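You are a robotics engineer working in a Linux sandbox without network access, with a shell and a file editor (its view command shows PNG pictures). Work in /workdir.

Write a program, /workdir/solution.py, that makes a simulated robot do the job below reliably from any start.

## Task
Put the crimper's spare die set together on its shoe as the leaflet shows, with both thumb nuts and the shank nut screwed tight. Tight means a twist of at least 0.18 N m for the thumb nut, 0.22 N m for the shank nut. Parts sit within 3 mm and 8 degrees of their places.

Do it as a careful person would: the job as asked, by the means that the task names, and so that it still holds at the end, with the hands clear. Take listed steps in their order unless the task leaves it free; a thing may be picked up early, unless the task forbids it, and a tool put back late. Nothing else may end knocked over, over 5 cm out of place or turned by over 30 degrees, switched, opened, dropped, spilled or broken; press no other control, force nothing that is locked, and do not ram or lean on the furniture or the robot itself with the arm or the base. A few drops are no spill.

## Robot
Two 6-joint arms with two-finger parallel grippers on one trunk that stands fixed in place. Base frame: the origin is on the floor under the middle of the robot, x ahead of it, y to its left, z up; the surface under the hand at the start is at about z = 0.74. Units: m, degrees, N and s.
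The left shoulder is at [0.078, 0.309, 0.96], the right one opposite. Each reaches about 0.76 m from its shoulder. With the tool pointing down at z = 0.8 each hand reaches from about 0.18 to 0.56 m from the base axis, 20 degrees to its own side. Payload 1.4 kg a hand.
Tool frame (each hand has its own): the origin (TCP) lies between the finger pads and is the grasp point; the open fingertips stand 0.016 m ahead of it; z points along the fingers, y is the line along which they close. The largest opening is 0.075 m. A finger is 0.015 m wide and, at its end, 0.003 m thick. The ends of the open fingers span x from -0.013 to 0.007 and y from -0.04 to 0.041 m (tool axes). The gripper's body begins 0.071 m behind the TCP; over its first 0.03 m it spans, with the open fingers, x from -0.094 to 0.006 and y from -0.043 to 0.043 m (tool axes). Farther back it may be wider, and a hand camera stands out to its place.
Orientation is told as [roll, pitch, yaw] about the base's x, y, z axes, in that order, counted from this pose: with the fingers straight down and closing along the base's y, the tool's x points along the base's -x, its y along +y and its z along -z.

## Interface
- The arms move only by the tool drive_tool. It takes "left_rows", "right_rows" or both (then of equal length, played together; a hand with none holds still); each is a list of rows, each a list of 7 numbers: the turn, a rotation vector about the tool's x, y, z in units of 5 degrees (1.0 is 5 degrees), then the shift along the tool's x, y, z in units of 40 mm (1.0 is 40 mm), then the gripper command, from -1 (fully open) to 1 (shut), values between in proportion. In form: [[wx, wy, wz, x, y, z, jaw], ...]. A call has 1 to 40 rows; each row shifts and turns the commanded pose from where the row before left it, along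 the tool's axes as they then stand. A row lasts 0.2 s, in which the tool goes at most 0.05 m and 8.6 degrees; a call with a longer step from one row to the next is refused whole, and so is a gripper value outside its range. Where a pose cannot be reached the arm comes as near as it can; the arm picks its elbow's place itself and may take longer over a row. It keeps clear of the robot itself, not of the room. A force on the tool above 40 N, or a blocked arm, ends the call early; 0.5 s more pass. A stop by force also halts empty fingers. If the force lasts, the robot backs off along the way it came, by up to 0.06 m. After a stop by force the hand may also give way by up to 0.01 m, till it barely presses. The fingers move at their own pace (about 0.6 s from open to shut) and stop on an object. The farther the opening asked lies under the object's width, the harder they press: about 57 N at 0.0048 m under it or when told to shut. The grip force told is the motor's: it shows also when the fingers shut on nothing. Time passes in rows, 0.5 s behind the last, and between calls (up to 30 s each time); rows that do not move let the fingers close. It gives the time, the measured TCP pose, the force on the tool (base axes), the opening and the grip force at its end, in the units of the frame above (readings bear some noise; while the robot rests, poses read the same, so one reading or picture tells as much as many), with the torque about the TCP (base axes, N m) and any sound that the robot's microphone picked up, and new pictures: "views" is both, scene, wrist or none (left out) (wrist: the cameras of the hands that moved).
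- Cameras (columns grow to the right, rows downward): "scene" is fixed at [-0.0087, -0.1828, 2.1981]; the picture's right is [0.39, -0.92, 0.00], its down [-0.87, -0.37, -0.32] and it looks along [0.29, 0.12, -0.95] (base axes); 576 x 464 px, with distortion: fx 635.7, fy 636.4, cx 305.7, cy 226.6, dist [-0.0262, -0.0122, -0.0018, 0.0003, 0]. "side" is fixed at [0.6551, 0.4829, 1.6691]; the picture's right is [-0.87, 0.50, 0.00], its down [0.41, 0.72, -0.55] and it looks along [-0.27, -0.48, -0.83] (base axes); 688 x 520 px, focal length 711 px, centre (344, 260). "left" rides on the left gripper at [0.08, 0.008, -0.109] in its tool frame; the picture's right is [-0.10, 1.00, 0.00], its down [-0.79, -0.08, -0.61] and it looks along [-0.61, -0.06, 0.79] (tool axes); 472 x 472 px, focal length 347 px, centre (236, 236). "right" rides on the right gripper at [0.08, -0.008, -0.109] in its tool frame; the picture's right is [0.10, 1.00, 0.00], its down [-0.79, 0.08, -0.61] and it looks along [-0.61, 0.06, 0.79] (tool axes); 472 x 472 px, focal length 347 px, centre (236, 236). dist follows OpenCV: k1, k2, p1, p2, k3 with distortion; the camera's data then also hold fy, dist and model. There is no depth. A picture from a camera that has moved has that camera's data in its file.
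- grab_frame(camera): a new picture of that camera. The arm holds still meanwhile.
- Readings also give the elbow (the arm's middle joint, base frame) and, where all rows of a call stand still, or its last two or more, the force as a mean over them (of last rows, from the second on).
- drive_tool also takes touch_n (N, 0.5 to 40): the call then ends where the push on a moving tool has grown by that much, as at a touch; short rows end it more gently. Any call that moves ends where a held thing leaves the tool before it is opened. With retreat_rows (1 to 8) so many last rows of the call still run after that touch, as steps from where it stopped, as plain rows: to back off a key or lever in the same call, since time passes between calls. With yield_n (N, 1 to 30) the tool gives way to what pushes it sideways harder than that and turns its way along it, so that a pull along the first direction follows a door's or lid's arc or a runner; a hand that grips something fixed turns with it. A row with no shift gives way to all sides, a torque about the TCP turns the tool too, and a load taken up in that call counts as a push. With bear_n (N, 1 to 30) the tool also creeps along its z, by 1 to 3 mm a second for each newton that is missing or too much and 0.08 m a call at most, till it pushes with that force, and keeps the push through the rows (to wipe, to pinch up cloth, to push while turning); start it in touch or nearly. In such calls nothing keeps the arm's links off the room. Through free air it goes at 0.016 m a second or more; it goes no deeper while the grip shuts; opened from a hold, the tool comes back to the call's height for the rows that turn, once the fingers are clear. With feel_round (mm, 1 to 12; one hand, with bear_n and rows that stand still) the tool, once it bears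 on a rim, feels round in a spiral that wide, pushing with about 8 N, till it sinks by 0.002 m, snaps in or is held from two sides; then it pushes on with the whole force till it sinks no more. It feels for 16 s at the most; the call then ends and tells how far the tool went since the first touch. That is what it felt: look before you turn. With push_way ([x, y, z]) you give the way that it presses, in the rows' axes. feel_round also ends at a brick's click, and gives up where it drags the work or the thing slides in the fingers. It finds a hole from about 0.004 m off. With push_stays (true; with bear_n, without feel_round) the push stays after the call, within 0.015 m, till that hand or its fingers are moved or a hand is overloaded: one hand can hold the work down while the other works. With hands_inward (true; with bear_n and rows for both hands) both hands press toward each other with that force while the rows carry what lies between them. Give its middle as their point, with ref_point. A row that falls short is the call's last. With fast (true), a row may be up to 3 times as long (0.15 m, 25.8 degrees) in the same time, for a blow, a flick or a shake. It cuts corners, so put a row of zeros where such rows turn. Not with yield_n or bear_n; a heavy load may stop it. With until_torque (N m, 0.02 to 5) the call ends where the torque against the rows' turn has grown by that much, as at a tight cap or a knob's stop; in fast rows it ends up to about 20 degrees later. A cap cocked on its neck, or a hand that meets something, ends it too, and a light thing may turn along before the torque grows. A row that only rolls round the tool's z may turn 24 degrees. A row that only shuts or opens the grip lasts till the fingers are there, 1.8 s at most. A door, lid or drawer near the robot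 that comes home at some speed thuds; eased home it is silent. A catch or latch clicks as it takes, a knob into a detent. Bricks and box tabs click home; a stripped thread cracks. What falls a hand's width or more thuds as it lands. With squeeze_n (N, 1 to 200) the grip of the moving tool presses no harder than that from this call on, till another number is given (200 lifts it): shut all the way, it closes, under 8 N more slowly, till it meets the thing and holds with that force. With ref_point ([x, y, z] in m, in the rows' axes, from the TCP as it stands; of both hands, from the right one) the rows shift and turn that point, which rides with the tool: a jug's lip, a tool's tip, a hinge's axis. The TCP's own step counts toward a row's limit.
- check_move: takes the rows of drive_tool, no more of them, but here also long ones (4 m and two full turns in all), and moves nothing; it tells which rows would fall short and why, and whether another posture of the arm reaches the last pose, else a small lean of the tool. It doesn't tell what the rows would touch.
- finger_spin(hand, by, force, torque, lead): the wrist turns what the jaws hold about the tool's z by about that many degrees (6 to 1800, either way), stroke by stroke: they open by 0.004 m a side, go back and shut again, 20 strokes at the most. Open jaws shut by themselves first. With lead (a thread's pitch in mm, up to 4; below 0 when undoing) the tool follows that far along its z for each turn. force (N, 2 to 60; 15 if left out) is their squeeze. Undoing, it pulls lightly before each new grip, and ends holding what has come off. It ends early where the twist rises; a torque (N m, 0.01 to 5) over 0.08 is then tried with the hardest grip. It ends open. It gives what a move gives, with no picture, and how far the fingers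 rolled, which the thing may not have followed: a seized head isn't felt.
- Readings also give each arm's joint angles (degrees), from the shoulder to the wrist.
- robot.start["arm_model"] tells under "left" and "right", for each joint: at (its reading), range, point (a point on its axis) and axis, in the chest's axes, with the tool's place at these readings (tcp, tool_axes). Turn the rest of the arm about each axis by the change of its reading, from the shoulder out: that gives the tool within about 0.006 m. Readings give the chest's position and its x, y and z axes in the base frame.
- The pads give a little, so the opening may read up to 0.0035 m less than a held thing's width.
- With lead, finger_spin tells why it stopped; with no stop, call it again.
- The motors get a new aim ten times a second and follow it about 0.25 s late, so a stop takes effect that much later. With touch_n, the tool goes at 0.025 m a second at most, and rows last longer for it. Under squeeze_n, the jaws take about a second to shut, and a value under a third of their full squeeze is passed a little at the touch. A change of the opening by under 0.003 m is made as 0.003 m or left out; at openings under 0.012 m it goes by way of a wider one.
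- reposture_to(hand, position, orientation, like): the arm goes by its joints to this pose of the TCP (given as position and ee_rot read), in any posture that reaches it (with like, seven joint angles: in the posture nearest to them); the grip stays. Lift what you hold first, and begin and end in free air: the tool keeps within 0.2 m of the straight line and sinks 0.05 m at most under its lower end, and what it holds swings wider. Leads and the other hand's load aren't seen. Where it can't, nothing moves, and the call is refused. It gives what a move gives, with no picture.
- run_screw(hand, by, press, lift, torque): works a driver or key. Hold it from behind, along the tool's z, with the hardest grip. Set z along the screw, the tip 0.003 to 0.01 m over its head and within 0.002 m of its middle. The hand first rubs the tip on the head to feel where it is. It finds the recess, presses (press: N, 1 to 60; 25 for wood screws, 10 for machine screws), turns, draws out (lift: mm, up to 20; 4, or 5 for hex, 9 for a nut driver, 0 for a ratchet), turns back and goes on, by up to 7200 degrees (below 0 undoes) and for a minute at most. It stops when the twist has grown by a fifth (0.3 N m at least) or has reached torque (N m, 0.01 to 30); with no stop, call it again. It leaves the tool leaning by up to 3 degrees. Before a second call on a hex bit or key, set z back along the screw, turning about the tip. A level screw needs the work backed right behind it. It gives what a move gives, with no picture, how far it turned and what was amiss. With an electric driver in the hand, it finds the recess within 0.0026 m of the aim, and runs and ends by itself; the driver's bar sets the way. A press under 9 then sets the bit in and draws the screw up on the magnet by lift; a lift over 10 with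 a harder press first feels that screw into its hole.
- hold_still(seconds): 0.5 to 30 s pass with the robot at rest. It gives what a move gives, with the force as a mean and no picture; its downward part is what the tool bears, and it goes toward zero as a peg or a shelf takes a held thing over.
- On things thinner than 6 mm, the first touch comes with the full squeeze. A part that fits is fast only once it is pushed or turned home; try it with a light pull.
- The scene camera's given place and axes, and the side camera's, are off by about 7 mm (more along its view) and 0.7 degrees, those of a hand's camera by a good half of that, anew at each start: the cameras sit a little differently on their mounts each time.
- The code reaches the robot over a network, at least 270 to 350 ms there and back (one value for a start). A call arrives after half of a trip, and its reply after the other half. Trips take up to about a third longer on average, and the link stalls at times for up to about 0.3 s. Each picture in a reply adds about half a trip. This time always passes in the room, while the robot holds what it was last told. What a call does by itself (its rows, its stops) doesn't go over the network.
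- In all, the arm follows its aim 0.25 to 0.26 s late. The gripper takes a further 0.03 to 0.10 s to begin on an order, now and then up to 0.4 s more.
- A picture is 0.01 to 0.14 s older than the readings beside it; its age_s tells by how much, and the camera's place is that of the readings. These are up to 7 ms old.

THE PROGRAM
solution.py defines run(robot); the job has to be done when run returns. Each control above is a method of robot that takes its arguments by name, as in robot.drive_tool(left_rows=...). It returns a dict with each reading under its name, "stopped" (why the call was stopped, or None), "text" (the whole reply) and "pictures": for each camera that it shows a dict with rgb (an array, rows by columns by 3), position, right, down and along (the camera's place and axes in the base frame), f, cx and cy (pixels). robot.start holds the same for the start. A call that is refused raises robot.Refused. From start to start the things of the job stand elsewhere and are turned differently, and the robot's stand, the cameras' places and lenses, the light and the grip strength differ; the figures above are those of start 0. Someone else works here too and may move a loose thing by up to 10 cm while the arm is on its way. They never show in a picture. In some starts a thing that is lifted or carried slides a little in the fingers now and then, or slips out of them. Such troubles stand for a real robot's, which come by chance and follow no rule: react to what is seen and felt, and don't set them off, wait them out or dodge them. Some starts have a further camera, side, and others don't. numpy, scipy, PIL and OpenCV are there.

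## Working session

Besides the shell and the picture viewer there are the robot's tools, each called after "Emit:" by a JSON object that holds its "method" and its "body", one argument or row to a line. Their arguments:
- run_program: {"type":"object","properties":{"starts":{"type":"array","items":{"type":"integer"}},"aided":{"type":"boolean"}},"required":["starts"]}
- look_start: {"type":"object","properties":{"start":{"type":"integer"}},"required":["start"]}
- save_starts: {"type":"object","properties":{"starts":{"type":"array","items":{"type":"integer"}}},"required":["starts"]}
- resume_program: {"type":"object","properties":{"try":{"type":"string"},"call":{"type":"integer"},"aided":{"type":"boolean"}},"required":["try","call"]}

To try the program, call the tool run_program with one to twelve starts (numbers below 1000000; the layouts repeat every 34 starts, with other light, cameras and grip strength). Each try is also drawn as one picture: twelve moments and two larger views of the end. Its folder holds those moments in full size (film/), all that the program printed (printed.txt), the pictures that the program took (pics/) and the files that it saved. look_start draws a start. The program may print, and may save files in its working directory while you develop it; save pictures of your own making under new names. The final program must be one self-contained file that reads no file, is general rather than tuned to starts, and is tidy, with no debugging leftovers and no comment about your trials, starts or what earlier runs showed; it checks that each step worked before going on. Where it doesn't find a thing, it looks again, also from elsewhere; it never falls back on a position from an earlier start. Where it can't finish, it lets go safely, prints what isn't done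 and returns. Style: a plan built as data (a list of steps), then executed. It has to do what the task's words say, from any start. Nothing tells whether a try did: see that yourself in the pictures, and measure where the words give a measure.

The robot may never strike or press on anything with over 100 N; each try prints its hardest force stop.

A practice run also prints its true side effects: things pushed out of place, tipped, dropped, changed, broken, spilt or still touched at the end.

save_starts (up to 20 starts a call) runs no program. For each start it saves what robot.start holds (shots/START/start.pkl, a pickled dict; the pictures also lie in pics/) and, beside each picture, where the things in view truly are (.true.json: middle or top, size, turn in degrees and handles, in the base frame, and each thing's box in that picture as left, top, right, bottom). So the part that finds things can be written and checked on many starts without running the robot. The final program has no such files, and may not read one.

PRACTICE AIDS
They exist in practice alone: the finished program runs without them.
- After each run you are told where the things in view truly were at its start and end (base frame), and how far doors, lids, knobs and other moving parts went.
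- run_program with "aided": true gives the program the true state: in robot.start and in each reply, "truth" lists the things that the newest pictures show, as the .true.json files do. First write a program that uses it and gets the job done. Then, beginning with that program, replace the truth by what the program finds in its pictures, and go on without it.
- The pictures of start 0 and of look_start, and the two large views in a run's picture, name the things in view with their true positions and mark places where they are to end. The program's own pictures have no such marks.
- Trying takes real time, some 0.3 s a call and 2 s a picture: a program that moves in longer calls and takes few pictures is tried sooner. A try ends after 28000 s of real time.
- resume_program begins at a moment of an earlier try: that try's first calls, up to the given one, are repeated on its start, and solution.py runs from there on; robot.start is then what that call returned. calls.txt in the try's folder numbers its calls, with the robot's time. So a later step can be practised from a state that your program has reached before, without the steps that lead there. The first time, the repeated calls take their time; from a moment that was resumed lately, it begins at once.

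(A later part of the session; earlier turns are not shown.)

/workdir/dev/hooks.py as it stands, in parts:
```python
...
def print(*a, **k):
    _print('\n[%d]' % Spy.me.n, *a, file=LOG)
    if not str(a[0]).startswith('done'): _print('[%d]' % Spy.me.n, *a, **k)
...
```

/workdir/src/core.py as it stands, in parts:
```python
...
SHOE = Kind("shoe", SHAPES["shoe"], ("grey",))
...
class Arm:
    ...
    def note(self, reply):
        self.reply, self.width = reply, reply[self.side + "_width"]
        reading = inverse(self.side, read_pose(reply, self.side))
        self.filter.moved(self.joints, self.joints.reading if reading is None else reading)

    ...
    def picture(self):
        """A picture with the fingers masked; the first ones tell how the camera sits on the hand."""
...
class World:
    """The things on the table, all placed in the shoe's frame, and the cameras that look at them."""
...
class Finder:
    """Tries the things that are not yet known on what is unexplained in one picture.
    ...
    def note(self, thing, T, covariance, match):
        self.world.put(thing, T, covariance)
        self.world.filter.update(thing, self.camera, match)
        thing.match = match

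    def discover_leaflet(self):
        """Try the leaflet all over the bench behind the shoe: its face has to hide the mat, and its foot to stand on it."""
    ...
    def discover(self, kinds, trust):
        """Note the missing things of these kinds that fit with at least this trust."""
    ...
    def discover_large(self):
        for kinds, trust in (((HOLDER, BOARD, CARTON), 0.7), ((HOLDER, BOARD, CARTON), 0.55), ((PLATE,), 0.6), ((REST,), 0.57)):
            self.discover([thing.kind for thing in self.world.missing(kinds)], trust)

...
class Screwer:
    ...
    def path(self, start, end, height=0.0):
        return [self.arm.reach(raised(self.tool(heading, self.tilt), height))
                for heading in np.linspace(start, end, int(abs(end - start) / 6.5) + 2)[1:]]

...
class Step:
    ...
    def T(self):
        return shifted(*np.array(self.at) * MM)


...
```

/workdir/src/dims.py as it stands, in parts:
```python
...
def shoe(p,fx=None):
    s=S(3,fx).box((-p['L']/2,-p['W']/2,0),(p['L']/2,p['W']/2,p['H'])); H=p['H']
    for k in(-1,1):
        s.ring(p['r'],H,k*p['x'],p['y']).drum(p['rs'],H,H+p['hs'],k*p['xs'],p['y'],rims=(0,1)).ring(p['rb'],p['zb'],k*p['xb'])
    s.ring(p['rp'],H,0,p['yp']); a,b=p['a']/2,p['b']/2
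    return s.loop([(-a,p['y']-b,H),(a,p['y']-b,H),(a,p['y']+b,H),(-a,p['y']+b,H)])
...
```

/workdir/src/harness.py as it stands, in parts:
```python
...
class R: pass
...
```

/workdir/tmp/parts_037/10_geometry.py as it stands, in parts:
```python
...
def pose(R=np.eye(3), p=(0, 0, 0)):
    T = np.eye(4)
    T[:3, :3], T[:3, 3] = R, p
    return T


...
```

View /workdir/tmp/m.png

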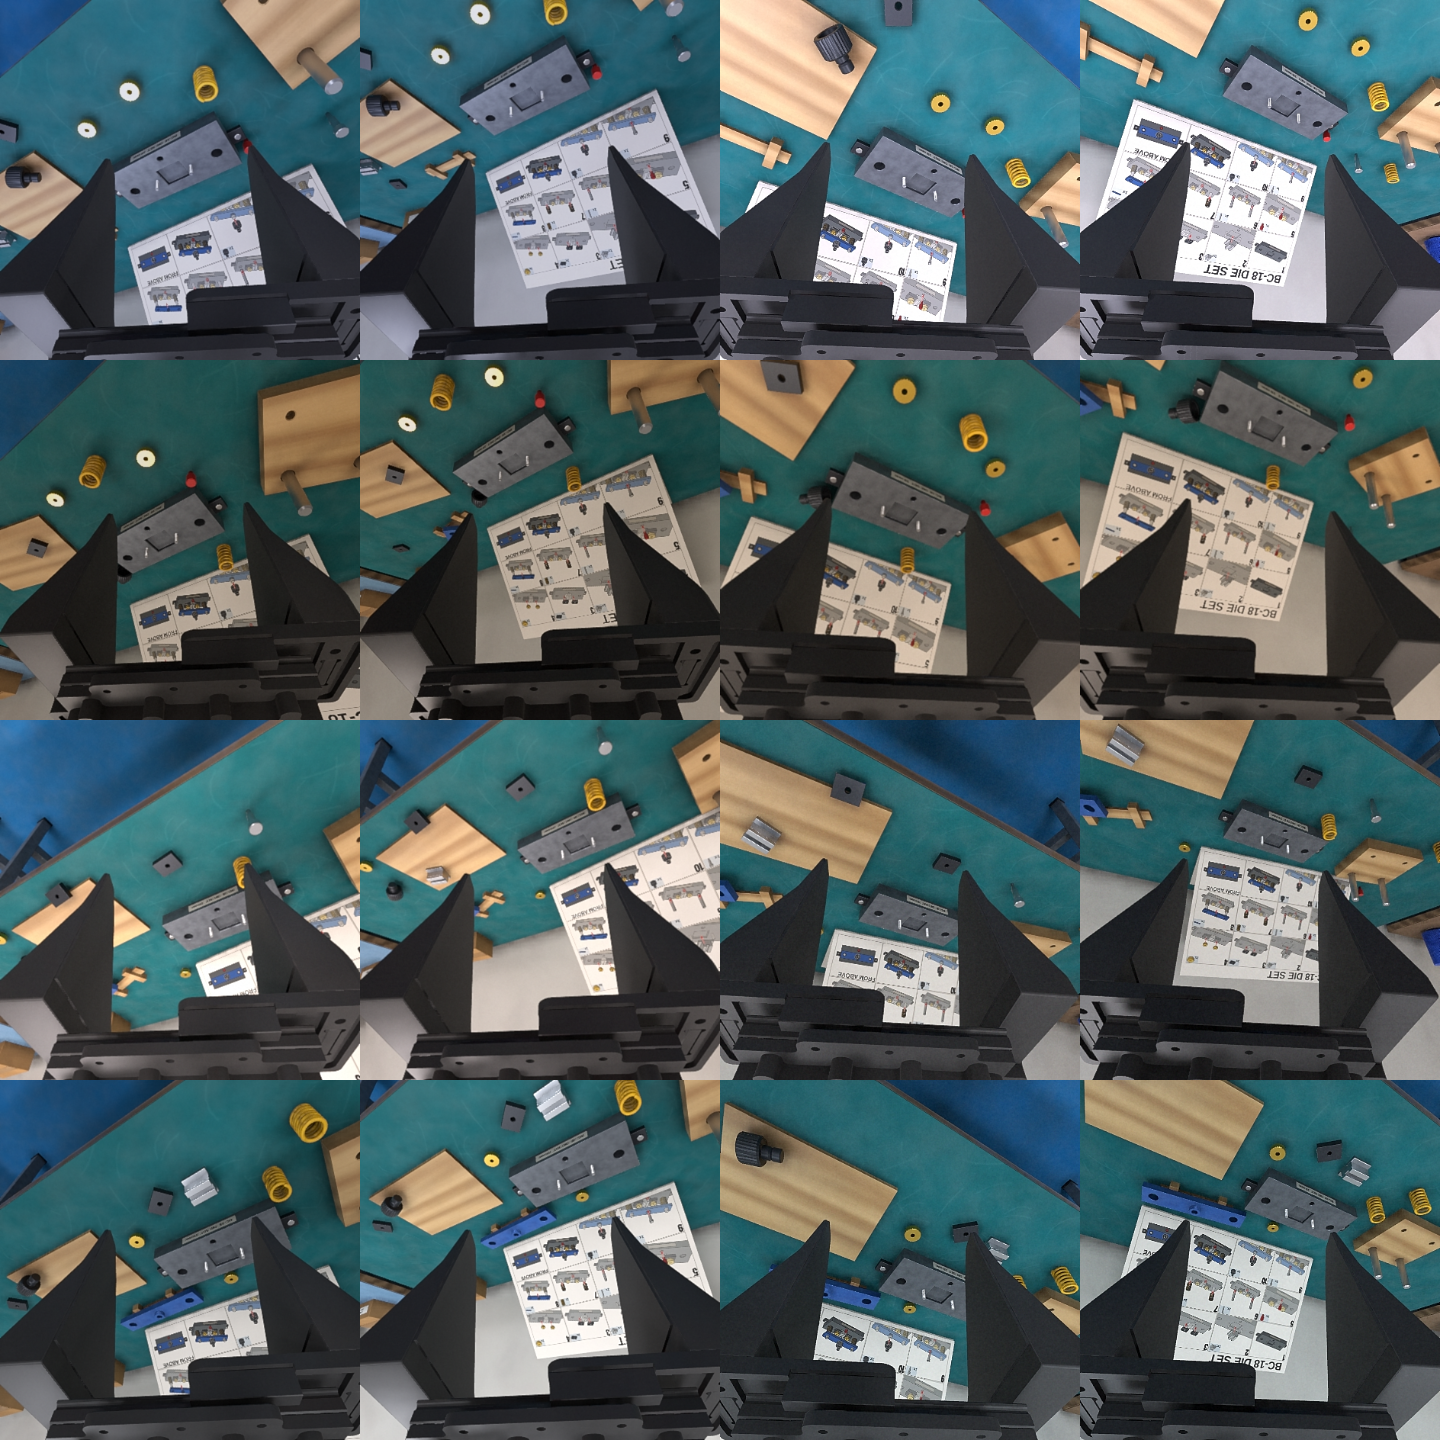

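```bash
cd /workdir && cat src/harness.py tmp/fn.py parts/30_pictures.py parts/40_estimate.py
```

```text
import sys, pickle, json, glob, time
sys.path.insert(0,'/workdir/src')
import core, runs, show
from core import *
core.dev=core.dev_find=lambda *a,**k:None
NAMES={'die block':'die block','die clamp':'clamp','guide pillar':'pillar','die spring':'spring','strip stop pin':'stop pin','punch plate':'punch plate','curling punch':'punch','thumb nut':'thumb nut','shank nut':'shank nut','pin holder':'holder','die parts board':'board','plate rest':'rest','box of die springs':'carton','leaflet':'leaflet'}
class R: pass
_starts={}
def start(i):
    i%=34
    if i not in _starts: _starts[i]=pickle.load(open(f'/workdir/shots/{i}/start.pkl','rb'))
    return _starts[i]
def truth(i):
    out=[]
    for f in sorted(glob.glob(f'/workdir/shots/{i%34}/pics/*.true.json')):
        for t in json.load(open(f))['things']:
            if t['name'] in NAMES and not any(o['name']==NAMES[t['name']] and length(np.subtract(o['centre'],t['centre']))<0.003 for o in out):
                out.append(dict(t,name=NAMES[t['name']]))
    return out
def world(i,s=None,keep=lambda name:True):
    r=R(); r.start=start(i); w=World(r)
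    if s is None: return w
    for t,(name,known,T,sup) in zip(w.things,s['things']):
        if known and keep(name): w.put(t,T,spread(.3,.1))
    w.filter.attach(w.scene,None,s['camera'],spread(.3,.05))
    return w
RUNS19=[1,4,5,6,8,13,21,22,27,29,31,33]
KINDS={k.name:k for k in FIXTURES+PARTS}
_al={}
def aligned(i,run='019'):
    """truth moved into the run's own frame (rigid fit on board, holder)"""
    if (i,run) not in _al:
        S=runs.load('%s_%d'%(run,i)); s=S[max(S)]; tr=truth(i); A=[];B=[]
        for name,known,T,sup in s['things']:
            ts=[t for t in tr if t['name']==name]
            if known and ts and name in('board','holder','rest'): A.append(ts[0]['centre'][:2]); B.append(T[:2,3])
        A,B=np.array(A),np.array(B); a,b=A-A.mean(0),B-B.mean(0)
        th=np.arctan2((a[:,0]*b[:,1]-a[:,1]*b[:,0]).sum(),(a*b).sum()+1e-9); Rm=rotation(Z*th)[:2,:2]
        _al[i,run]=[dict(t,centre=[*(Rm@(t['centre'][:2]-A.mean(0))+B.mean(0)),t['centre'][2]]) for t in tr]
    return _al[i,run]
_W={}
def layout(i):
    """the world of a layout as a survey found it (tmp/worlds.pkl)"""
    if not _W: _W.update(pickle.load(open('/workdir/tmp/worlds.pkl','rb')))
    r=R(); r.start=start(i); f=Fitter(r); w=f.world; f.margin=20
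    for t,(name,known,T) in zip(w.things,_W[i%34]):
        if known: w.put(t,T,spread(.3,.1))
    return f,w
"""thorough finder on the pictures of a run: run first last"""
import os; os.environ['OMP_NUM_THREADS']=os.environ['OPENBLAS_NUM_THREADS']='1'
import sys; sys.path.insert(0,'/workdir/src')
from harness import *
cv2.setNumThreads(1)
from multiprocessing import Pool
run=sys.argv[1]; S=runs.load(run)
def job(n):
    s=S[n]; p=runs.picture(s); w=world(int(run.split('_')[1]),s); f=Finder(w,p,w.scene,True); log=[]
    core.dev_find=lambda fi,find,thing,trust: log.append('%s%s %.2f/%.2f %s t%.0f'%('*' if thing else '',find.kind.name,find.trust,find.match.support,np.round(apply(fi.camera.pose@find.match.T,find.kind.middle),3),np.degrees(np.arccos((fi.camera.pose@find.match.T)[2,2])))) if find.trust>.3 else None
    t=time.time(); odd=f.unexplained(); pat=f.patches(odd); f.discover(PARTS,.6)
    im=p.rgb.copy(); im[odd]=im[odd]//2+np.array([127,0,127],np.uint8); cv2.imwrite('/workdir/tmp/odd_%d.png'%n,im[::-1,::-1,::-1])
    return '%d %.0fs patches %d '%(n,time.time()-t,len(pat))+'; '.join(log)
if __name__=='__main__':
    ns=[n for n in S if int(sys.argv[2])<=n<=int(sys.argv[3]) and S[n]['side']!='scene'] if len(sys.argv)==4 else list(map(int,sys.argv[2].split(',')))
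    with Pool(2) as P:
        for r in P.map(job,ns,1): print(r)


# ------------------------------------------------------------------ pictures

def halve(image):
    even = image[:image.shape[0] // 2 * 2, :image.shape[1] // 2 * 2].astype(np.float32)
    return cv2.resize(even, None, fx=0.5, fy=0.5, interpolation=cv2.INTER_AREA)


@dataclass
class Match:
    """A shape fitted to a picture: its pose before the camera and what the edges tell about it."""
    T: np.ndarray
    information: np.ndarray = field(default_factory=lambda: np.zeros((6, 6)))
    pull: np.ndarray = field(default_factory=lambda: np.zeros(6))
    support: float = 0.0
    count: int = 0


class Picture:
    """One picture.  All poses here are in its camera's frame."""

    EDGE_NOISE, EDGE_BIAS = 0.7, 0.3
    MAT = np.array([-0.77, 0.06])
    TINTS = (("mat", (-0.7, 0.05)), ("grey", (-0.05, 0.06)), ("blue", (-0.45, 0.55)), ("blue", (-0.8, 0.38)),
             ("red", (0.9, 0.0)), ("wood", (0.2, -0.26)), ("yellow", (0.1, -0.62)), ("yellow", (0.3, -1.2)))

    def __init__(self, shot):
        self.rgb = shot["rgb"]
        self.image = cv2.GaussianBlur(self.rgb.astype(np.float32), (0, 0), 0.6)
        self.focal = np.array([shot["f"], shot.get("fy", shot["f"])])
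        self.centre = np.array([shot["cx"], shot["cy"]]) - 0.5
        self.distortion = np.array(shot.get("dist", np.zeros(5)), float)
        self.free = np.ones(self.rgb.shape[:2], bool)

    @cached_property
    def halved(self):
        (f, fy), (cx, cy) = self.focal / 2, (self.centre + 0.5) / 2
        picture = Picture(dict(rgb=halve(self.rgb), f=f, fy=fy, cx=cx, cy=cy, dist=self.distortion))
        picture.free = halve(self.free) > 0.9
        return picture

    @cached_property
    def tint(self):
        """How much redder and bluer than green each pixel is, less the colour cast that shows on the mat."""
        level = np.log(cv2.GaussianBlur(self.rgb.astype(np.float32), (0, 0), 0.8) + 6)
        tint = level[..., ::2] - level[..., 1:2]
        some, mat = tint[::4, ::4].reshape(-1, 2), self.MAT
        for _ in range(5):
            mat = np.median([*some[np.linalg.norm(some - mat, axis=1) < 0.25], *[self.MAT] * 200], axis=0)
        return tint - 0.9 * (mat - self.MAT)

    @cached_property
    def colours(self):
        """A mask for each colour."""
        nearest = np.linalg.norm(self.tint[:, :, None] - np.array([tint for _, tint in self.TINTS]), axis=3).argmin(axis=2)
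        names = np.array([name for name, _ in self.TINTS])
        return {name: (names == name)[nearest] for name in set(names)}

    def _distorted(self, flat):
        k1, k2, p1, p2, k3 = self.distortion
        x, y = flat[..., 0], flat[..., 1]
        r = np.minimum(x * x + y * y, 1)
        gain = 1 + r * (k1 + r * (k2 + r * k3))
        return np.stack([x * gain + 2 * p1 * x * y + p2 * (r + 2 * x * x),
                         y * gain + 2 * p2 * x * y + p1 * (r + 2 * y * y)], axis=-1)

    def project(self, points):
        flat = points[..., :2] / np.maximum(points[..., 2:], 0.005)
        return (self._distorted(flat) if self.distortion.any() else flat) * self.focal + self.centre

    def ray(self, pixel):
        flat = (np.asarray(pixel) - self.centre) / self.focal
        return np.r_[2 * flat - self._distorted(flat), 1]

    def shows(self, pixels, border=3):
        rows, columns = self.free.shape
        u, v = np.round(pixels).astype(int).T
        inside = (u >= border) & (u < columns - border) & (v >= border) & (v < rows - border)
        return inside & self.free[np.clip(v, 0, rows - 1), np.clip(u, 0, columns - 1)]

    def silhouette(self, shape, T, grown=0):
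        mask = np.zeros(self.free.shape, np.uint8)
        for solid in shape.solids:
            corners = apply(T, solid.corners)
            if corners[:, 2].max() > 0.02:
                pixels = np.clip(self.project(corners), -4000, 4000)
                cv2.fillConvexPoly(mask, cv2.convexHull(np.round(pixels * 4).astype(np.int32)), 1, shift=2)
        if grown:
            disc = cv2.getStructuringElement(cv2.MORPH_ELLIPSE, (2 * abs(grown) + 1,) * 2)
            mask = cv2.dilate(mask, disc) if grown > 0 else cv2.erode(mask, disc)
        return mask > 0

    def _traced(self, outline, T):
        """Places, pixels and pixel normals of an outline's points, and which of them can be used."""
        points = apply(T, outline[:, :3])
        pixels = self.project(points)
        along = self.project(points + outline[:, 3:6] @ T[:3, :3].T * 1e-4) - pixels
        size = np.linalg.norm(along, axis=1) + 1e-12
        usable = self.shows(pixels) & (points[:, 2] > 0.02) & (size * points[:, 2] > 0.25e-4 * self.focal[0])
        return points, pixels, np.c_[-along[:, 1], along[:, 0]] / size[:, None], usable

    def visible(self, shape, T, others=()):
        outline = shape.outline(invert(T)[:3, 3])
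        outline = outline[self._traced(outline, T)[3]]
        for other, U in others:
            back = invert(U)
            outline = outline[~other.hides(back[:3, 3], apply(back @ T, outline[:, :3]), -0.3 * MM)]
        return outline

    def drawn(self, shape, T):
        """The pixels along a shape's edges."""
        outline, mask = self.visible(shape, T), np.zeros(self.free.shape, np.uint8)
        ends = outline[:, None, :3] + outline[:, None, 3:6] * [[-0.5], [0.5]] * shape.spacing * MM
        cv2.polylines(mask, list(np.round(self.project(apply(T, ends))).astype(np.int32)), False, 1, 3)
        return mask > 0

    def framed(self, shape, T):
        """The share of a shape's outline that is neither outside the picture nor behind the fingers."""
        points = apply(T, shape.outline(invert(T)[:3, 3])[:, :3])
        return np.mean(self.shows(self.project(points)) & (points[:, 2] > 0.02)) if len(points) else 0.0

    def _nearest_edges(self, pixels, normals, blur):
        """Distance along each normal to the likeliest edge, and how clear and how parallel that edge is."""
        offsets = np.arange(-int(2 * blur + 2), int(2 * blur + 2) + 0.1, 0.5)
        lines = pixels[:, None] + offsets[:, None] * normals[:, None]
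        along = 1.2 * np.c_[normals[:, 1], -normals[:, 0]][:, None]
        left, middle, right = (cv2.remap(self.image, (lines + k * along).astype(np.float32), None, cv2.INTER_CUBIC,
                                         borderMode=cv2.BORDER_REPLICATE) for k in (-1, 0, 1))
        profile = (left + middle + right) / 3
        slope = np.linalg.norm(profile[:, 2:] - profile[:, :-2], axis=2)
        before, here, after = slope[:, :-2], slope[:, 1:-1], slope[:, 2:]
        worth = ((here >= before) & (here > after)) * here / (here + 12) * np.exp(-0.5 * (offsets[2:-2] / blur) ** 2)
        best = np.arange(len(pixels)), worth.argmax(axis=1)
        a, b, c = before[best], here[best], after[best]
        fraction = np.clip(0.25 * (a - c) / np.minimum(a - 2 * b + c, -1e-6), -0.25, 0.25)
        grain = 6 + 0.15 * profile[:, 2:-2][best].mean(axis=1)
        askew = 0.5 * ((left - right)[:, 2:-2][best] ** 2).sum(axis=1)
        return offsets[2:-2][best[1]] + fraction, (worth[best] > 0) * b * b / (b * b + grain + askew)

    def fit(self, shape, expected, covariance, others=(), start=None, blurs=(3, 2, 2, 1.2, 1, 1)):
        """Pull the shape onto the picture's edges, held back by what was expected."""
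        T = expected if start is None else start
        stiffness = np.linalg.inv(covariance + spread(0.01, 0.01))
        for turn, blur in enumerate(blurs):
            if turn % 3 == 0:
                outline = self.visible(shape, T, others)
                if len(outline) < 10:
                    return Match(T)
                members = outline[:, 6, None] == np.unique(outline[:, 6])
            points, pixels, normals, usable = self._traced(outline, T)
            offsets, trust = self._nearest_edges(pixels, normals, blur)
            scaled = normals * self.focal
            push = np.c_[scaled, -(scaled * points[:, :2]).sum(axis=1) / points[:, 2]] / points[:, 2:]
            J = np.c_[push, np.cross(points - T[:3, 3], push), offsets]
            back, step = stiffness @ gap(expected, T), np.zeros(6)
            for _ in range(3):
                misses = offsets - J[:, :6] @ step
                weights = trust * usable / (1 + (misses / (0.6 * blur)) ** 2) ** 2 / self.EDGE_NOISE ** 2
                weighted = J * weights[:, None]
                shared = members.T @ weighted
                normal = J.T @ weighted - shared.T @ (shared / (weights @ members + self.EDGE_BIAS ** -2)[:, None])
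                step = np.linalg.solve(normal[:6, :6] + stiffness, normal[:6, 6] + back)
            T = nudge(T, step)
        support = np.mean(trust * np.exp(-0.5 * ((offsets - J[:, :6] @ step) / 0.7) ** 2)) / shape.clarity
        return Match(T, normal[:6, :6], normal[:6, 6] - normal[:6, :6] @ step, support, len(outline))

    @cached_property
    def edge_maps(self):
        """For eight directions, how clearly each pixel lies on an edge across that direction."""
        gx, gy = (cv2.Sobel(self.image, -1, *order) / 8 for order in ((1, 0), (0, 1)))
        xx, xy, yy = (gx * gx).sum(axis=2), (gx * gy).sum(axis=2), (gy * gy).sum(axis=2)
        power = xx + yy + 1e-6
        strength = np.sqrt(power) / (np.sqrt(power) + 6) * self.free
        maps = []
        for angle in np.arange(8) * np.pi / 8:
            c, s = np.cos(angle), np.sin(angle)
            share = (c * c * xx + 2 * c * s * xy + s * s * yy) / power
            maps.append(cv2.GaussianBlur((strength * (share ** 4 - 0.25)).astype(np.float32), (0, 0), 1.3))
        return maps

    def slide(self, shape, T, reach, others=(), reward=None):
        """Slide the shape over the picture by up to reach pixels; gives the best agreement and its pose.

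        Its edges count, and if reward is given, also what that map holds for the pixels it covers.
        """
        outline = self.visible(shape, T, others)
        if len(outline) < 10:
            return 0.0, T
        points, pixels, normals, _ = self._traced(outline, T)
        directions = np.round(np.arctan2(normals[:, 1], normals[:, 0]) * 8 / np.pi) % 8
        marks = list(dict.fromkeys(map(tuple, np.c_[np.round(pixels) - reach, directions].astype(int).tolist())))
        some, size = marks[::1 + len(marks) // 120], 2 * reach + 1
        total = np.zeros((size, size), np.float32)
        for u, v, direction in some:
            patch = self.edge_maps[direction][max(v, 0):v + size, max(u, 0):u + size]
            total[max(-v, 0):, max(-u, 0):][:patch.shape[0], :patch.shape[1]] += patch
        total *= len(marks) ** 0.5 / len(some)
        cover = self.silhouette(shape, T).astype(np.uint8) if reward is not None else None
        if cover is not None and cover.any():
            u, v, width, height = cv2.boundingRect(cover)
            total += cv2.matchTemplate(np.pad(reward, reach)[v:v + height + 2 * reach, u:u + width + 2 * reach],
                                       cover[v:v + height, u:u + width].astype(np.float32), cv2.TM_CCORR)
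        moved = np.array(np.unravel_index(total.argmax(), total.shape))[::-1] - reach
        old = points.mean(axis=0)
        new = old + np.r_[moved / self.focal * old[2], 0]
        return total.max(), pose(rotation(np.cross(old, new) / length(old) / length(new))) @ T

    def locate(self, shape, expected, covariance, others=()):
        """Fit the shape, trying it in many poses first where it is only roughly known."""
        distance = max(expected[2, 3], 0.08)
        reach = 3 * np.sqrt(np.linalg.eigvalsh(covariance[:2, :2])[-1]) * self.focal[0] / distance
        size = np.abs(shape.samples[:, :3]).max() * self.focal[0] / distance
        warp = size * (np.sqrt(np.trace(covariance[3:, 3:])) + np.sqrt(covariance[2, 2]) / distance)
        starts = [expected]
        if reach > 4 or warp > 3:
            steps = CHANCE.multivariate_normal(np.zeros(6), covariance, int(min(40, 2 * warp)))
            steps[:, :2] = steps[:, 2:3] * expected[:2, 3] / distance
            tried = [self.slide(shape, nudge(expected, step), int(min(reach + 2, 100)), others)
                     for step in [np.zeros(6), *steps]]
            starts += [T for _, T in sorted(tried, key=lambda entry: -entry[0])[:3]]
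        matches = [self.fit(shape, expected, covariance, others, start) for start in starts]
        return max(matches, key=lambda match: match.support * match.count ** 0.5)


# ------------------------------------------------------------------ the filter

STATES = 180


class Frame:
    """A pose relative to a parent, whose error is six of the filter's states."""

    size = 6

    def __init__(self):
        self.parent, self.T, self.states = None, np.eye(4), None

    def placed(self):
        """The pose in the base frame, and the twist that each state gives it."""
        above, J = self.parent.placed() if self.parent else (np.eye(4), np.zeros((6, STATES)))
        T, R = above @ self.T, above[:3, :3]
        J[:, self.states] = np.block([[R, skew(T[:3, 3]) @ R], [np.zeros((3, 3)), R]])
        return T, J

    @property
    def pose(self):
        return self.parent.pose @ self.T if self.parent else self.T

    def correct(self, step):
        self.T = nudge(self.T, step)


class Joints:
    """An arm's tool frame.  Each joint's reading is off by an offset, a slope, backlash and a drift."""

    size = 24
    MIDDLE = np.array([0, 30, 90, 50, 0, 0]) * DEG
    OFFSET = np.array([1.5, 1.8, 2.2, 2.8, 2.8, 2.8]) * DEG
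    SLOPE = np.array([0.025, 0.02, 0.02, 0.025, 0.025, 0.006])
    BACKLASH = np.array([0.17, 0.02, 0.0, 0.02, 0.08, 0.1]) * DEG
    DRIFT = np.array([0.12, 0.18, 0.2, 0.3, 0.3, 0.3]) * DEG
    DRIFT_TRAVEL = 60 * DEG
    PRIOR = np.diag(np.r_[OFFSET, SLOPE, np.full(6, 0.08 * DEG), DRIFT] ** 2)

    def __init__(self, side, reading):
        self.side, self.reading, self.heading, self.states = side, reading, np.zeros(6), None
        self.terms = np.array([np.zeros(6), np.zeros(6), self.BACKLASH, np.zeros(6)])

    def _weights(self, q, heading):
        drift = np.exp(-length(q - self.reading) / self.DRIFT_TRAVEL)
        return np.array([np.ones(6), q - self.MIDDLE, -heading, np.full(6, drift)])

    def true(self, reading, heading):
        """The true angles at this reading, with the joints last moved the ways of heading."""
        return reading + (self._weights(reading, heading) * self.terms).sum(axis=0)

    def reading_for(self, q, heading=np.zeros(6)):
        rough = q - self.terms[0] - self.terms[1] * (q - self.MIDDLE)
        return rough + q - self.true(rough, heading)

    @property
    def q(self):
        return self.true(self.reading, self.heading)

    @property
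    def pose(self):
        return forward(self.side, self.q)

    def placed(self):
        T, points, axes = chain(self.side, self.q)
        J = np.zeros((6, STATES))
        J[:, self.states] = (np.tile(np.c_[np.cross(points, axes), axes].T, 4)
                             * self._weights(self.reading, self.heading).ravel())
        return T, J

    def correct(self, step):
        self.terms += step.reshape(4, 6)


class Filter:
    """A Kalman filter over the errors of all frames."""

    def __init__(self):
        self.frames, self.P = [], np.zeros((STATES, STATES))

    def add(self, frame, covariance=0.0):
        first = sum(other.size for other in self.frames)
        frame.states = slice(first, first + frame.size)
        self.P[frame.states, frame.states] = covariance
        self.frames.append(frame)
        return frame

    def attach(self, frame, parent, T, covariance):
        """Start afresh on a frame, at T in its parent's frame."""
        frame.parent, frame.T = parent, T
        self.P[frame.states] = self.P[:, frame.states] = 0
        self.P[frame.states, frame.states] = covariance

    def loosen(self, frame, covariance):
        self.P[frame.states, frame.states] += covariance

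    def moved(self, joints, reading):
        """Take a new reading of an arm; the farther it went, the less is known of its drift."""
        kept = np.exp(-length(reading - joints.reading) / joints.DRIFT_TRAVEL)
        drift = slice(joints.states.stop - 6, joints.states.stop)
        joints.reading = reading
        joints.terms[3] *= kept
        self.P[drift] *= kept
        self.P[:, drift] *= kept
        self.P[drift, drift] += np.diag((1 - kept ** 2) * joints.DRIFT ** 2 + (0.04 * DEG) ** 2)

    @staticmethod
    def _relative(frame, viewer):
        (T, J), (V, K) = frame.placed(), viewer.placed()
        H = J - K
        H[:3] -= skew(T[:3, 3]) @ H[3:]
        return invert(V) @ T, twice(V[:3, :3].T) @ H

    def expect(self, frame, viewer):
        """Where frame should be as seen from viewer, and the covariance of that."""
        T, H = self._relative(frame, viewer)
        return T, H @ self.P @ H.T

    def update(self, frame, camera, match):
        total = np.zeros(STATES)
        for _ in range(3):
            T, H = self._relative(frame, camera)
            gain = self.P @ H.T @ np.linalg.inv(np.eye(6) + match.information @ H @ self.P @ H.T)
            step = gain @ (match.pull + match.information @ (gap(match.T, T) + H @ total)) - total
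            total += step
            for each in self.frames:
                each.correct(step[each.states])
        self.P -= gain @ match.information @ H @ self.P
        self.P = (self.P + self.P.T) / 2
```

```bash
cd /workdir && cat parts/50_arm.py parts/25_kinds.py; cat runs/038_start5/pics/012_left.json | head -50
```

```text
# ------------------------------------------------------------------ arms

def axes_pose(shot):
    u, _, vt = np.linalg.svd(np.c_[shot["right"], shot["down"], shot["along"]])
    return pose(u @ vt, shot["position"])


def read_pose(reply, side):
    R = Rotation.from_euler("xyz", reply[side + "_ee_rot"], degrees=True).as_matrix() @ FINGERS_DOWN
    return pose(R, reply[side + "_position"])


class Arm:
    """Drives one arm along paths of true joint angles.

    Its joints are springs with friction, so the commanded pose leads the wanted one by what friction,
    the load and any push take up, and by a trim for what the arm was last found to be off.
    """

    OPEN = 0.075
    FRICTION = np.array([0.23, 0.7, 0.42, 0.35, 0.36, 0.36]) * DEG
    STIFFNESS = np.array([80, 80, 80, 10, 10, 10.0])
    NIMBLE = np.array([0, 0, 0, 1, 1, 0])

    def __init__(self, robot, side, filter, pair):
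        self.robot, self.side, self.filter, self.pair = robot, side, filter, pair
        self.reply, self.held, self.pinch, self.calibrated = robot.start, None, None, False
        self.opening, self.width = self.OPEN, robot.start[side + "_width"]
        self.joints = filter.add(Joints(side, inverse(side, read_pose(self.reply, side))), Joints.PRIOR)
        self.camera = filter.add(Frame())
        mount = invert(read_pose(self.reply, side)) @ axes_pose(robot.start["pictures"][side])
        filter.attach(self.camera, self.joints, mount, recast(spread((3, 3, 7), 0.3), mount[:3, :3]))
        self._start_afresh()

    def _start_afresh(self):
        self.command, self.sure = read_pose(self.reply, self.side), False
        self.goal, self.lead, self.trim = self.joints.reading, np.zeros(6), np.zeros(6)

    def make_sure(self):
        """Set the commanded pose outright, so that it is known again."""
        if not self.sure:
            angles = Rotation.from_matrix(self.command[:3, :3] @ FINGERS_DOWN).as_euler("xyz", degrees=True)
            self.note(self.robot.reposture_to(hand=self.side, position=self.command[:3, 3].tolist(),
                                              orientation=angles.tolist()))
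            self.sure = True

    @property
    def pose(self):
        return self.joints.pose

    @property
    def wanted(self):
        return self.joints.true(self.goal, self.joints.heading)

    @property
    def gripping(self):
        return self.width / MM > self.pinch.width - 4.5

    def solve(self, T, margin=1.0):
        """True joint angles for the tool at T, or None if that is not within reach by margin degrees."""
        q = inverse(self.side, T)
        if q is not None:
            reading = self.joints.reading_for(q)
            if (np.minimum(reading - JOINT_LOW, JOINT_HIGH - reading) > margin * DEG).all():
                return q
        return None

    def reach(self, T):
        q = self.solve(T)
        if q is None:
            raise Trouble(f"the {self.side} arm does not reach")
        return q

    def _rows_to(self, reading, push, twist):
        """Rows that hold the arm at reading, pressing down by push (N) and turning left by twist (N m)."""
        T, points, axes = chain(self.side, reading)
        weight = self.held.kind.weight if self.held else 0.0
        torques = np.cross(axes, T[:3, 3] - points)[:, 2] * (weight - push) + axes[:, 2] * twist
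        q = reading + self.FRICTION * self.lead + self.trim + torques / self.STIFFNESS
        step = gap(forward(self.side, np.clip(q, JOINT_LOW, JOINT_HIGH)), self.command)
        count = int(max(length(step[:3]) / 0.048, length(step[3:]) / (8.3 * DEG))) + 1
        self.goal = reading
        return [self._row(step / count) for _ in range(count)]

    def _row(self, step):
        """The row for a step of the commanded pose, rounded as the robot rounds it."""
        back = self.command[:3, :3].T
        turn, shift = np.round(back @ step[3:] / DEG, 2), np.round(back @ step[:3] / MM, 1)
        self.command = self.command @ pose(rotation(turn * DEG), shift * MM)
        return [*(turn / 5).tolist(), *(shift / 40).tolist(), float(1 - 2 * self.opening / self.OPEN)]

    def rows(self, path, pace=1.0, push=0.0, twist=0.0):
        """Rows through the joint angles of path; at pace 1 the tool goes about 0.2 m a second."""
        rows = []
        for end in path:
            start = self.wanted
            step = gap(forward(self.side, end), forward(self.side, start))
            size = max(length(step[:3]) / 0.04, length(step[3:]) / (7 * DEG), max(abs(end - start)) / (8 * DEG))
            moving = abs(end - start) > 0.06 * DEG
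            self.lead[moving] = self.joints.heading[moving] = np.sign(end - start)[moving]
            for q in np.linspace(start, end, int(size / pace) + 2)[1:]:
                rows += self._rows_to(self.joints.reading_for(q, self.joints.heading), push, twist)
        return rows

    def pause(self, count=1):
        return [self._row(np.zeros(6))] * count

    def fingers(self, opening):
        self.opening = min(opening, self.OPEN)
        return self.pause()

    def relax(self):
        """Rows that stop any push and leave the arm where it is."""
        self.lead, self.trim = np.zeros(6), np.zeros(6)
        return self._rows_to(self.joints.reading, self.held.kind.weight if self.held else 0.0, 0.0)

    def attempt(self, rows, **options):
        """Play rows; gives the reason if they were cut short, which resets the commanded poses of both arms."""
        for first in range(0, len(rows), 40):
            self.note(self.robot.drive_tool(**{self.side + "_rows": rows[first:first + 40]}, views="none", **options))
            if self.reply["stopped"] or any("out of reach" in key for key in self.reply):
                for arm in self.pair:
                    arm.note(self.reply)
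                    arm._start_afresh()
                return self.reply["stopped"] or "out of reach"
        return None

    def drive(self, rows, **options):
        reason = self.attempt(rows, **options)
        if reason:
            raise Trouble(f"the {self.side} arm stopped: {reason}")

    def note(self, reply):
        self.reply, self.width = reply, reply[self.side + "_width"]
        reading = inverse(self.side, read_pose(reply, self.side))
        self.filter.moved(self.joints, self.joints.reading if reading is None else reading)

    def move(self, path, pace=1.0, learn=0.0):
        """Go through free air, and add the share learn of what the arm is then off to the trim."""
        self.drive(self.rows(path, pace) + self.pause())
        self.trim = np.clip(self.trim + learn * (self.goal - self.joints.reading), -2.5 * DEG, 2.5 * DEG)

    @property
    def tip(self):
        """The point that is steered, in the tool's frame: the foot of what is held, or else the TCP."""
        return self.held.T[:3, 3] if self.held else np.zeros(3)

    def inch(self, shift):
        """Shift the tip a little on the level, by the joints that stick least."""
        T, points, axes = chain(self.side, self.joints.q)
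        levers = np.cross(axes, apply(T, self.tip) - points)[:, :2].T
        step = self.NIMBLE * (np.linalg.pinv(levers * self.NIMBLE) @ shift)
        turning = (step * self.lead <= 0) & (abs(step) > 0.05 * DEG)
        self.trim = np.where(turning, self.joints.reading + step - self.goal, self.trim + 0.8 * step)
        self.lead[turning] = self.joints.heading[turning] = np.sign(step)[turning]
        self.drive(self._rows_to(self.goal, 0.0, 0.0) + self.pause())

    def picture(self):
        """A picture with the fingers masked; the first ones tell how the camera sits on the hand."""
        picture = Picture(self.robot.grab_frame(camera=self.side)["pictures"][self.side])
        if not self.calibrated:
            match = picture.locate(fingers_shape(self.width), *self.filter.expect(self.joints, self.camera))
            self.calibrated = match.support > 0.68
            if self.calibrated:
                self.filter.update(self.joints, self.camera, match)
        picture.free = ~picture.silhouette(fingers_shape(self.width), invert(self.camera.T), 2)
        return picture


# ------------------------------------------------------------------ kinds of things

@dataclass
class Pinch:
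    """A place to take a part, in its frame (mm): the fingers meet at centre, along axis."""
    centre: tuple
    axis: np.ndarray
    width: float
    depths: tuple = (8, 4)
    cost: float = 0.0
    round: bool = True


@dataclass(eq=False)
class Grip:
    """The tool's pose in a part's frame."""
    T: np.ndarray
    pinch: Pinch
    cost: float


@dataclass(eq=False)
class Kind:
    """A kind of thing.  It may rest upright or turned by one of topples; the first usual of these are common."""
    name: str
    shape: Shape
    colours: tuple
    pinches: tuple = ()
    round: bool = False
    reversible: bool = False
    shiny: bool = False
    weight: float = 0.0
    topples: tuple = ()
    usual: int = 1

    @cached_property
    def middle(self):
        return (self.shape.corners.min(axis=0) + self.shape.corners.max(axis=0)) / 2

    @cached_property
    def radius(self):
        return np.linalg.norm(self.shape.corners - self.middle, axis=1).max()

    @property
    def large(self):
        return self.radius > 0.06

    def grounded(self, R):
        """The pose in which the part, turned by R, touches a level surface with its middle over the origin."""
        T = pose(R) @ shifted(*-self.middle)
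        return shifted(z=-apply(T, self.shape.corners)[:, 2].min()) @ T

    @cached_property
    def rests(self):
        """The poses in which the part lies on a level surface; upright first."""
        return [self.grounded(rotation(axis * angle * DEG)) for axis, angle in ((Y, 0), *self.topples)]

    @cached_property
    def grips(self):
        grips = []
        for pinch, angle, aside in itertools.product(self.pinches, range(0, 360, 5), (0, 4)):
            along = rotation(pinch.axis * angle * DEG) @ (X if pinch.axis[2] else -Z)
            R = np.c_[np.cross(pinch.axis, along), pinch.axis, along]
            for rank, depth in enumerate(pinch.depths):
                T = pose(R, (pinch.centre - R @ (aside, 0, FINGERTIP - depth)) * MM)
                hand = apply(T, hand_at((pinch.width + 1.5) * MM))
                if not self.shape.contains(hand).any():
                    grips.append(Grip(T, pinch, pinch.cost + 0.5 * rank + 0.08 * aside))
        return grips

    def equivalents(self, T):
        """The poses in which the part looks just as it does at T."""
        if not self.round:
            poses = [T, T @ turned(Z, 180)]
        elif abs(T[2, 2]) > 0.95:
            poses = [T @ turned(Z, angle) for angle in range(0, 360, 15)]
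        else:
            level = np.arctan2(T[2, 1], T[2, 0]) / DEG
            poses = [T @ turned(Z, level), T @ turned(Z, level + 180)]
        over = shifted(*2 * self.middle) @ turned(Y, 180)
        return poses + [U @ over for U in poses if self.reversible]

    def miss(self, T, upright):
        """How far the part at T is from an upright pose: aside and above in mm, and turned in degrees."""
        step = min((gap(U, upright) for U in self.equivalents(T)), key=lambda step: length(step[3:]))
        return length(step[:2]) / MM, step[2] / MM, length(step[3:5] if self.round else step[3:]) / DEG


SHOE = Kind("shoe", SHAPES["shoe"], ("grey",))
LEAFLET = Kind("leaflet", SHAPES["leaflet"], ("grey", "wood"))
HOLDER = Kind("holder", SHAPES["holder"], ("wood",))
BOARD = Kind("board", SHAPES["board"], ("wood",))
REST = Kind("rest", SHAPES["rest"], ("wood",))
CARTON = Kind("carton", SHAPES["carton"], ("wood", "yellow", "grey"))
BLOCK = Kind("die block", SHAPES["die block"], ("grey",),
             (Pinch((0, 0, 16), X, 24, (6, 3), 0, False), Pinch((0, 0, 12), Y, 36, (6, 3), 0.3, False)),
             shiny=True, weight=1.8, topples=((X, 90), (Y, 180), (Y, 114)))
CLAMP = Kind("clamp", SHAPES["clamp"], ("grey",),
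             (Pinch((0, 0, 7), Y, 28, (3.5, 2), 0, False), Pinch((0, 0, 7), X, 36, (3.5, 2), 0, False),
              Pinch((11, 0, 7), Y, 28, (2.5,), 1.2, False), Pinch((0, 7, 7), X, 36, (2.5,), 1.2, False)),
             reversible=True, weight=0.75, topples=((X, 90), (Y, 90)))
THUMB_NUT = Kind("thumb nut", SHAPES["thumb nut"], ("yellow", "wood", "grey"), (Pinch((0, 0, 10), Y, 24.6, (4, 2)),),
                 round=True, weight=0.4, topples=((Y, 180), (Y, 90)))
PIN = Kind("stop pin", SHAPES["stop pin"], ("red",), (Pinch((0, 0, 21), Y, 14, (5, 3)),),
           round=True, weight=0.1, topples=((Y, 90), (Y, 77), (Y, 180)), usual=3)
PILLAR = Kind("pillar", SHAPES["pillar"], ("grey",), (Pinch((0, 0, 78), Y, 16, (10, 4)),),
              round=True, reversible=True, shiny=True, weight=1.4, topples=((Y, 90),))
SPRING = Kind("spring", SHAPES["spring"], ("yellow",), (Pinch((0, 0, 33), Y, 26, (10, 6)),),
              round=True, reversible=True, weight=0.4, topples=((Y, 90),))
PLATE = Kind("punch plate", SHAPES["punch plate"], ("blue",),
             (Pinch((0, 0, 8), Y, 40, (4.5, 3), 0, False),
              *(Pinch((0, 0, 18), rotation(Z * angle * DEG) @ X, 20.4, (2.3,), 4.0) for angle in range(-60, 61, 20))),
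             weight=3.0, topples=((X, 20), (X, -20)), usual=3)
PUNCH = Kind("punch", SHAPES["punch"], ("grey",), (Pinch((0, 0, 42), Y, 16, (4, 2)),),
             round=True, shiny=True, weight=0.3, topples=((Y, 82), (Y, 180)))
SHANK_NUT = Kind("shank nut", SHAPES["shank nut"], ("grey",),
                 (Pinch((0, 0, 14), Y, 34, (8, 4)), Pinch((0, 0, 36), Y, 15.8, (7, 4), 0.3),
                  Pinch((0, 0, 21.5), Z, 43, (8, 4), 2.0, False)),
                 round=True, weight=0.9, topples=((Y, 91), (Y, 114), (Y, 180)), usual=3)
FIXTURES = (SHOE, LEAFLET, HOLDER, BOARD, REST, CARTON)
PARTS = (PLATE, SPRING, SPRING, PILLAR, PILLAR, SHANK_NUT, BLOCK, CLAMP, CLAMP, THUMB_NUT, THUMB_NUT, PIN, PUNCH)
{"position": [0.217, 0.1765, 1.1066], "right": [0.5014, 0.8642, 0.0404], "down": [0.3808, -0.2623, 0.8867], "along": [0.7769, -0.4293, -0.4606], "f": 347.0, "cx": 236.0, "cy": 236.0, "age_s": 0.042}
```

```bash
cd /workdir && cat > tmp/fb.py <<'EOF'
"""replay the fallback lookouts of a run"""
import os; os.environ['OMP_NUM_THREADS']=os.environ['OPENBLAS_NUM_THREADS']='1'
import sys; sys.path.insert(0,'/workdir/src')
from harness import *
cv2.setNumThreads(1)
from multiprocessing import Pool
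def load(f):
    d=json.load(open(f[:-4]+'.json')); d['rgb']=cv2.imread(f)[...,::-1].copy(); return d
def log(d):
    out=[]; f=open(d+'/log.pkl','rb')
    try:
        while True: out.append(pickle.load(f))
    except EOFError: return out
def job(a):
    d,only=a
    L=log(d); r=R(); r.start=dict(L[0][2],pictures={c:load(d+'/pics/000_%s.png'%c) for c in('scene','left','right')})
    w=World(r); pics=[f for f in sorted(glob.glob(d+'/pics/*.png')) if '/000_' not in f and 'scene' not in f]; k=0; out=[]
    for name,kw,reply in L[1:]:
        if name=='grab_frame' and kw['camera']!='scene':
            arm=next(a for a in w.arms if a.side==kw['camera']); f=pics[k]; k+=1
            if k-1!=only: continue
            r.grab_frame=lambda camera: {'pictures':{camera:load(f)}}
            fi=Finder(w,arm.picture(),arm.camera); found=[]
            core.dev_find=lambda fi,find,thing,trust: found.append('%s %.2f/%.2f'%(find.kind.name,find.trust,find.match.support))
            t=time.time(); fi.discover([SHOE],.6)
            if w.shoe.known: fi.discover_leaflet(); fi.discover_large()
            Lf=w.things[1]
            s='%s %d cal %d %.0fs '%(d[-8:],only,arm.calibrated,time.time()-t)+', '.join(found)
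            if w.shoe.known: s+=' shoe %s'%np.round(w.shoe.pose[:3,3],3)
            if Lf.known: s+=' leaflet rel %s yaw %.0f'%(np.round(Lf.T[:2,3]*1000),np.degrees(np.arctan2(Lf.T[1,0],Lf.T[0,0])))
            return s
        elif name!='grab_frame':
            for arm in w.arms: arm.note(reply)
if __name__=='__main__':
    jobs=[(d,k) for run in sys.argv[1:] for d in sorted(glob.glob('/workdir/runs/%s_start*'%run)) for k in range(4)]
    with Pool(2) as P:
        for s in P.map(job,jobs,1): print(s)
EOF
python tmp/fb.py 038; cat parts/10_geometry.py | sed -n 1,100p
```

```text
start193 0 cal 1 3s shoe 0.36/0.37, shoe 0.36/0.37, shoe 0.21/0.26, shoe 0.25/0.30, shoe 0.24/0.28, shoe 0.36/0.37, shoe 0.18/0.21, shoe 0.36/0.37, shoe -0.09/0.22, shoe 0.20/0.25
start193 1 cal 1 3s shoe 0.34/0.35, shoe 0.21/0.25, shoe 0.33/0.34, shoe 0.21/0.27, shoe 0.20/0.27, shoe 0.21/0.27, shoe 0.33/0.35, shoe -0.00/0.15, shoe 0.32/0.34, shoe -0.17/0.17
start193 2 cal 1 2s shoe 0.40/0.40, shoe 0.40/0.41, shoe 0.18/0.21, shoe 0.40/0.40, shoe 0.27/0.31, shoe 0.30/0.34
start193 3 cal 1 2s shoe 0.37/0.38, shoe 0.38/0.39, shoe 0.29/0.33, shoe 0.28/0.33, shoe 0.20/0.26, shoe 0.21/0.28
start197 0 cal 1 2s shoe 0.44/0.45, shoe 0.44/0.45, shoe 0.44/0.45, shoe 0.44/0.45, shoe 0.44/0.45, shoe 0.31/0.33, shoe 0.44/0.45, shoe 0.31/0.33
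start197 1 cal 1 3s shoe 0.40/0.41, shoe 0.40/0.41, shoe 0.28/0.32, shoe 0.20/0.26, shoe 0.20/0.25, shoe 0.20/0.26, shoe 0.41/0.42, shoe 0.19/0.23, shoe -0.01/0.17
start197 2 cal 1 2s shoe 0.39/0.39, shoe 0.39/0.39, shoe 0.39/0.39, shoe 0.16/0.22, shoe 0.15/0.22, shoe 0.39/0.39
start197 3 cal 1 3s shoe 0.36/0.36, shoe 0.36/0.36, shoe 0.22/0.27, shoe 0.22/0.27, shoe 0.20/0.26, shoe 0.15/0.22, shoe 0.36/0.36, shoe 0.15/0.22, shoe -0.31/0.19
_start22 0 cal 1 3s shoe 0.47/0.48, shoe 0.47/0.48, shoe -0.09/0.25, shoe 0.47/0.49, shoe 0.47/0.48, shoe 0.47/0.48, shoe 0.47/0.48, shoe 0.47/0.48
_start22 1 cal 1 4s shoe 0.47/0.48, shoe 0.47/0.48, shoe 0.30/0.33, shoe 0.23/0.29, shoe 0.20/0.28, shoe 0.23/0.29, shoe 0.47/0.48, shoe 0.47/0.48, shoe 0.47/0.48, shoe 0.47/0.48
_start22 2 cal 1 2s shoe 0.35/0.36, shoe 0.35/0.36, shoe 0.23/0.26, shoe 0.35/0.36, shoe 0.35/0.37, shoe 0.34/0.36
_start22 3 cal 1 4s shoe 0.33/0.35, shoe 0.23/0.30, shoe 0.32/0.35, shoe 0.29/0.33, shoe 0.28/0.32, shoe 0.32/0.40, shoe 0.32/0.35, shoe 0.32/0.35, shoe 0.21/0.30, shoe 0.27/0.37, shoe -0.31/0.26
8_start5 0 cal 1 2s shoe 0.34/0.36, shoe 0.34/0.36, shoe 0.05/0.20, shoe 0.33/0.35, shoe 0.25/0.28, shoe 0.33/0.35
8_start5 1 cal 1 3s shoe 0.17/0.25, shoe 0.29/0.32, shoe 0.18/0.23, shoe 0.29/0.33, shoe 0.30/0.33, shoe 0.29/0.32, shoe 0.29/0.32, shoe -0.38/0.16, shoe 0.15/0.22
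8_start5 2 cal 1 3s shoe 0.32/0.34, shoe 0.33/0.34, shoe 0.25/0.31, shoe 0.32/0.34, shoe 0.33/0.34, shoe 0.32/0.34, shoe 0.32/0.34, shoe 0.33/0.34, shoe 0.33/0.34
8_start5 3 cal 1 2s shoe 0.20/0.28, shoe 0.29/0.34, shoe 0.35/0.36, shoe 0.35/0.36, shoe 0.13/0.23, shoe 0.33/0.34, shoe -0.26/0.20, shoe 0.20/0.26
"""Put the crimper's die set together on its shoe.

The hand cameras measure every part by fitting its edges.  One Kalman filter holds those
measurements together with the errors of the arms' readings.  A planner picks hands and grips
(setting a part down in between where it has to be turned over or passed on), and each step of
PLAN is checked in a picture before the next begins.
"""
import heapq
import itertools
from contextlib import suppress
from dataclasses import dataclass, field
from functools import cached_property, partial

import cv2
import numpy as np
from scipy.spatial import ConvexHull
from scipy.spatial.transform import Rotation

MM = 0.001
DEG = np.pi / 180
TABLE = 0.74
X, Y, Z = np.eye(3)
CHANCE = np.random.default_rng(0)


class Trouble(Exception):
    """Something did not go as meant; the step may be tried anew."""


class Lost(Trouble):
    """A part is nowhere to be seen, so it is of no use to try again."""


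class Blocked(Trouble):
    """A part cannot be taken from where it lies."""


# ------------------------------------------------------------------ geometry

def rotation(vector):
    return cv2.Rodrigues(np.asarray(vector, float))[0]


def pose(R=np.eye(3), p=(0, 0, 0)):
    T = np.eye(4)
    T[:3, :3], T[:3, 3] = R, p
    return T


def turned(axis, degrees):
    return pose(rotation(axis * degrees * DEG))


def shifted(x=0.0, y=0.0, z=0.0):
    return pose(p=(x, y, z))


def invert(T):
    return pose(T[:3, :3].T, -T[:3, :3].T @ T[:3, 3])


def apply(T, points):
    return points @ T[:3, :3].T + T[:3, 3]


def nudge(T, step):
    """T shifted by step[:3] and turned about its own origin by step[3:]."""
    return pose(rotation(step[3:]) @ T[:3, :3], T[:3, 3] + step[:3])


def gap(A, B):
    """The step that nudges B onto A."""
    return np.r_[A[:3, 3] - B[:3, 3], Rotation.from_matrix(A[:3, :3] @ B[:3, :3].T).as_rotvec()]


def skew(v):
    return np.array([[0, -v[2], v[1]], [v[2], 0, -v[0]], [-v[1], v[0], 0]])


def length(v):
    return float(np.linalg.norm(v))


def spread(mm, degrees):
    """Covariance of a pose from its standard deviations."""
    return np.diag(np.r_[np.broadcast_to(mm, 3) * MM, np.broadcast_to(degrees, 3) * DEG] ** 2)


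def twice(R):
    """R acting on both halves of a step."""
    return np.kron(np.eye(2), R)


def recast(covariance, R=np.eye(3), lever=np.zeros(3)):
    """The covariance of a pose in turned axes, and for an origin that lies further out by lever."""
    A = twice(R) @ np.block([[np.eye(3), -skew(lever)], [np.zeros((3, 3)), np.eye(3)]])
    return A @ covariance @ A.T


def raised(T, mm):
```

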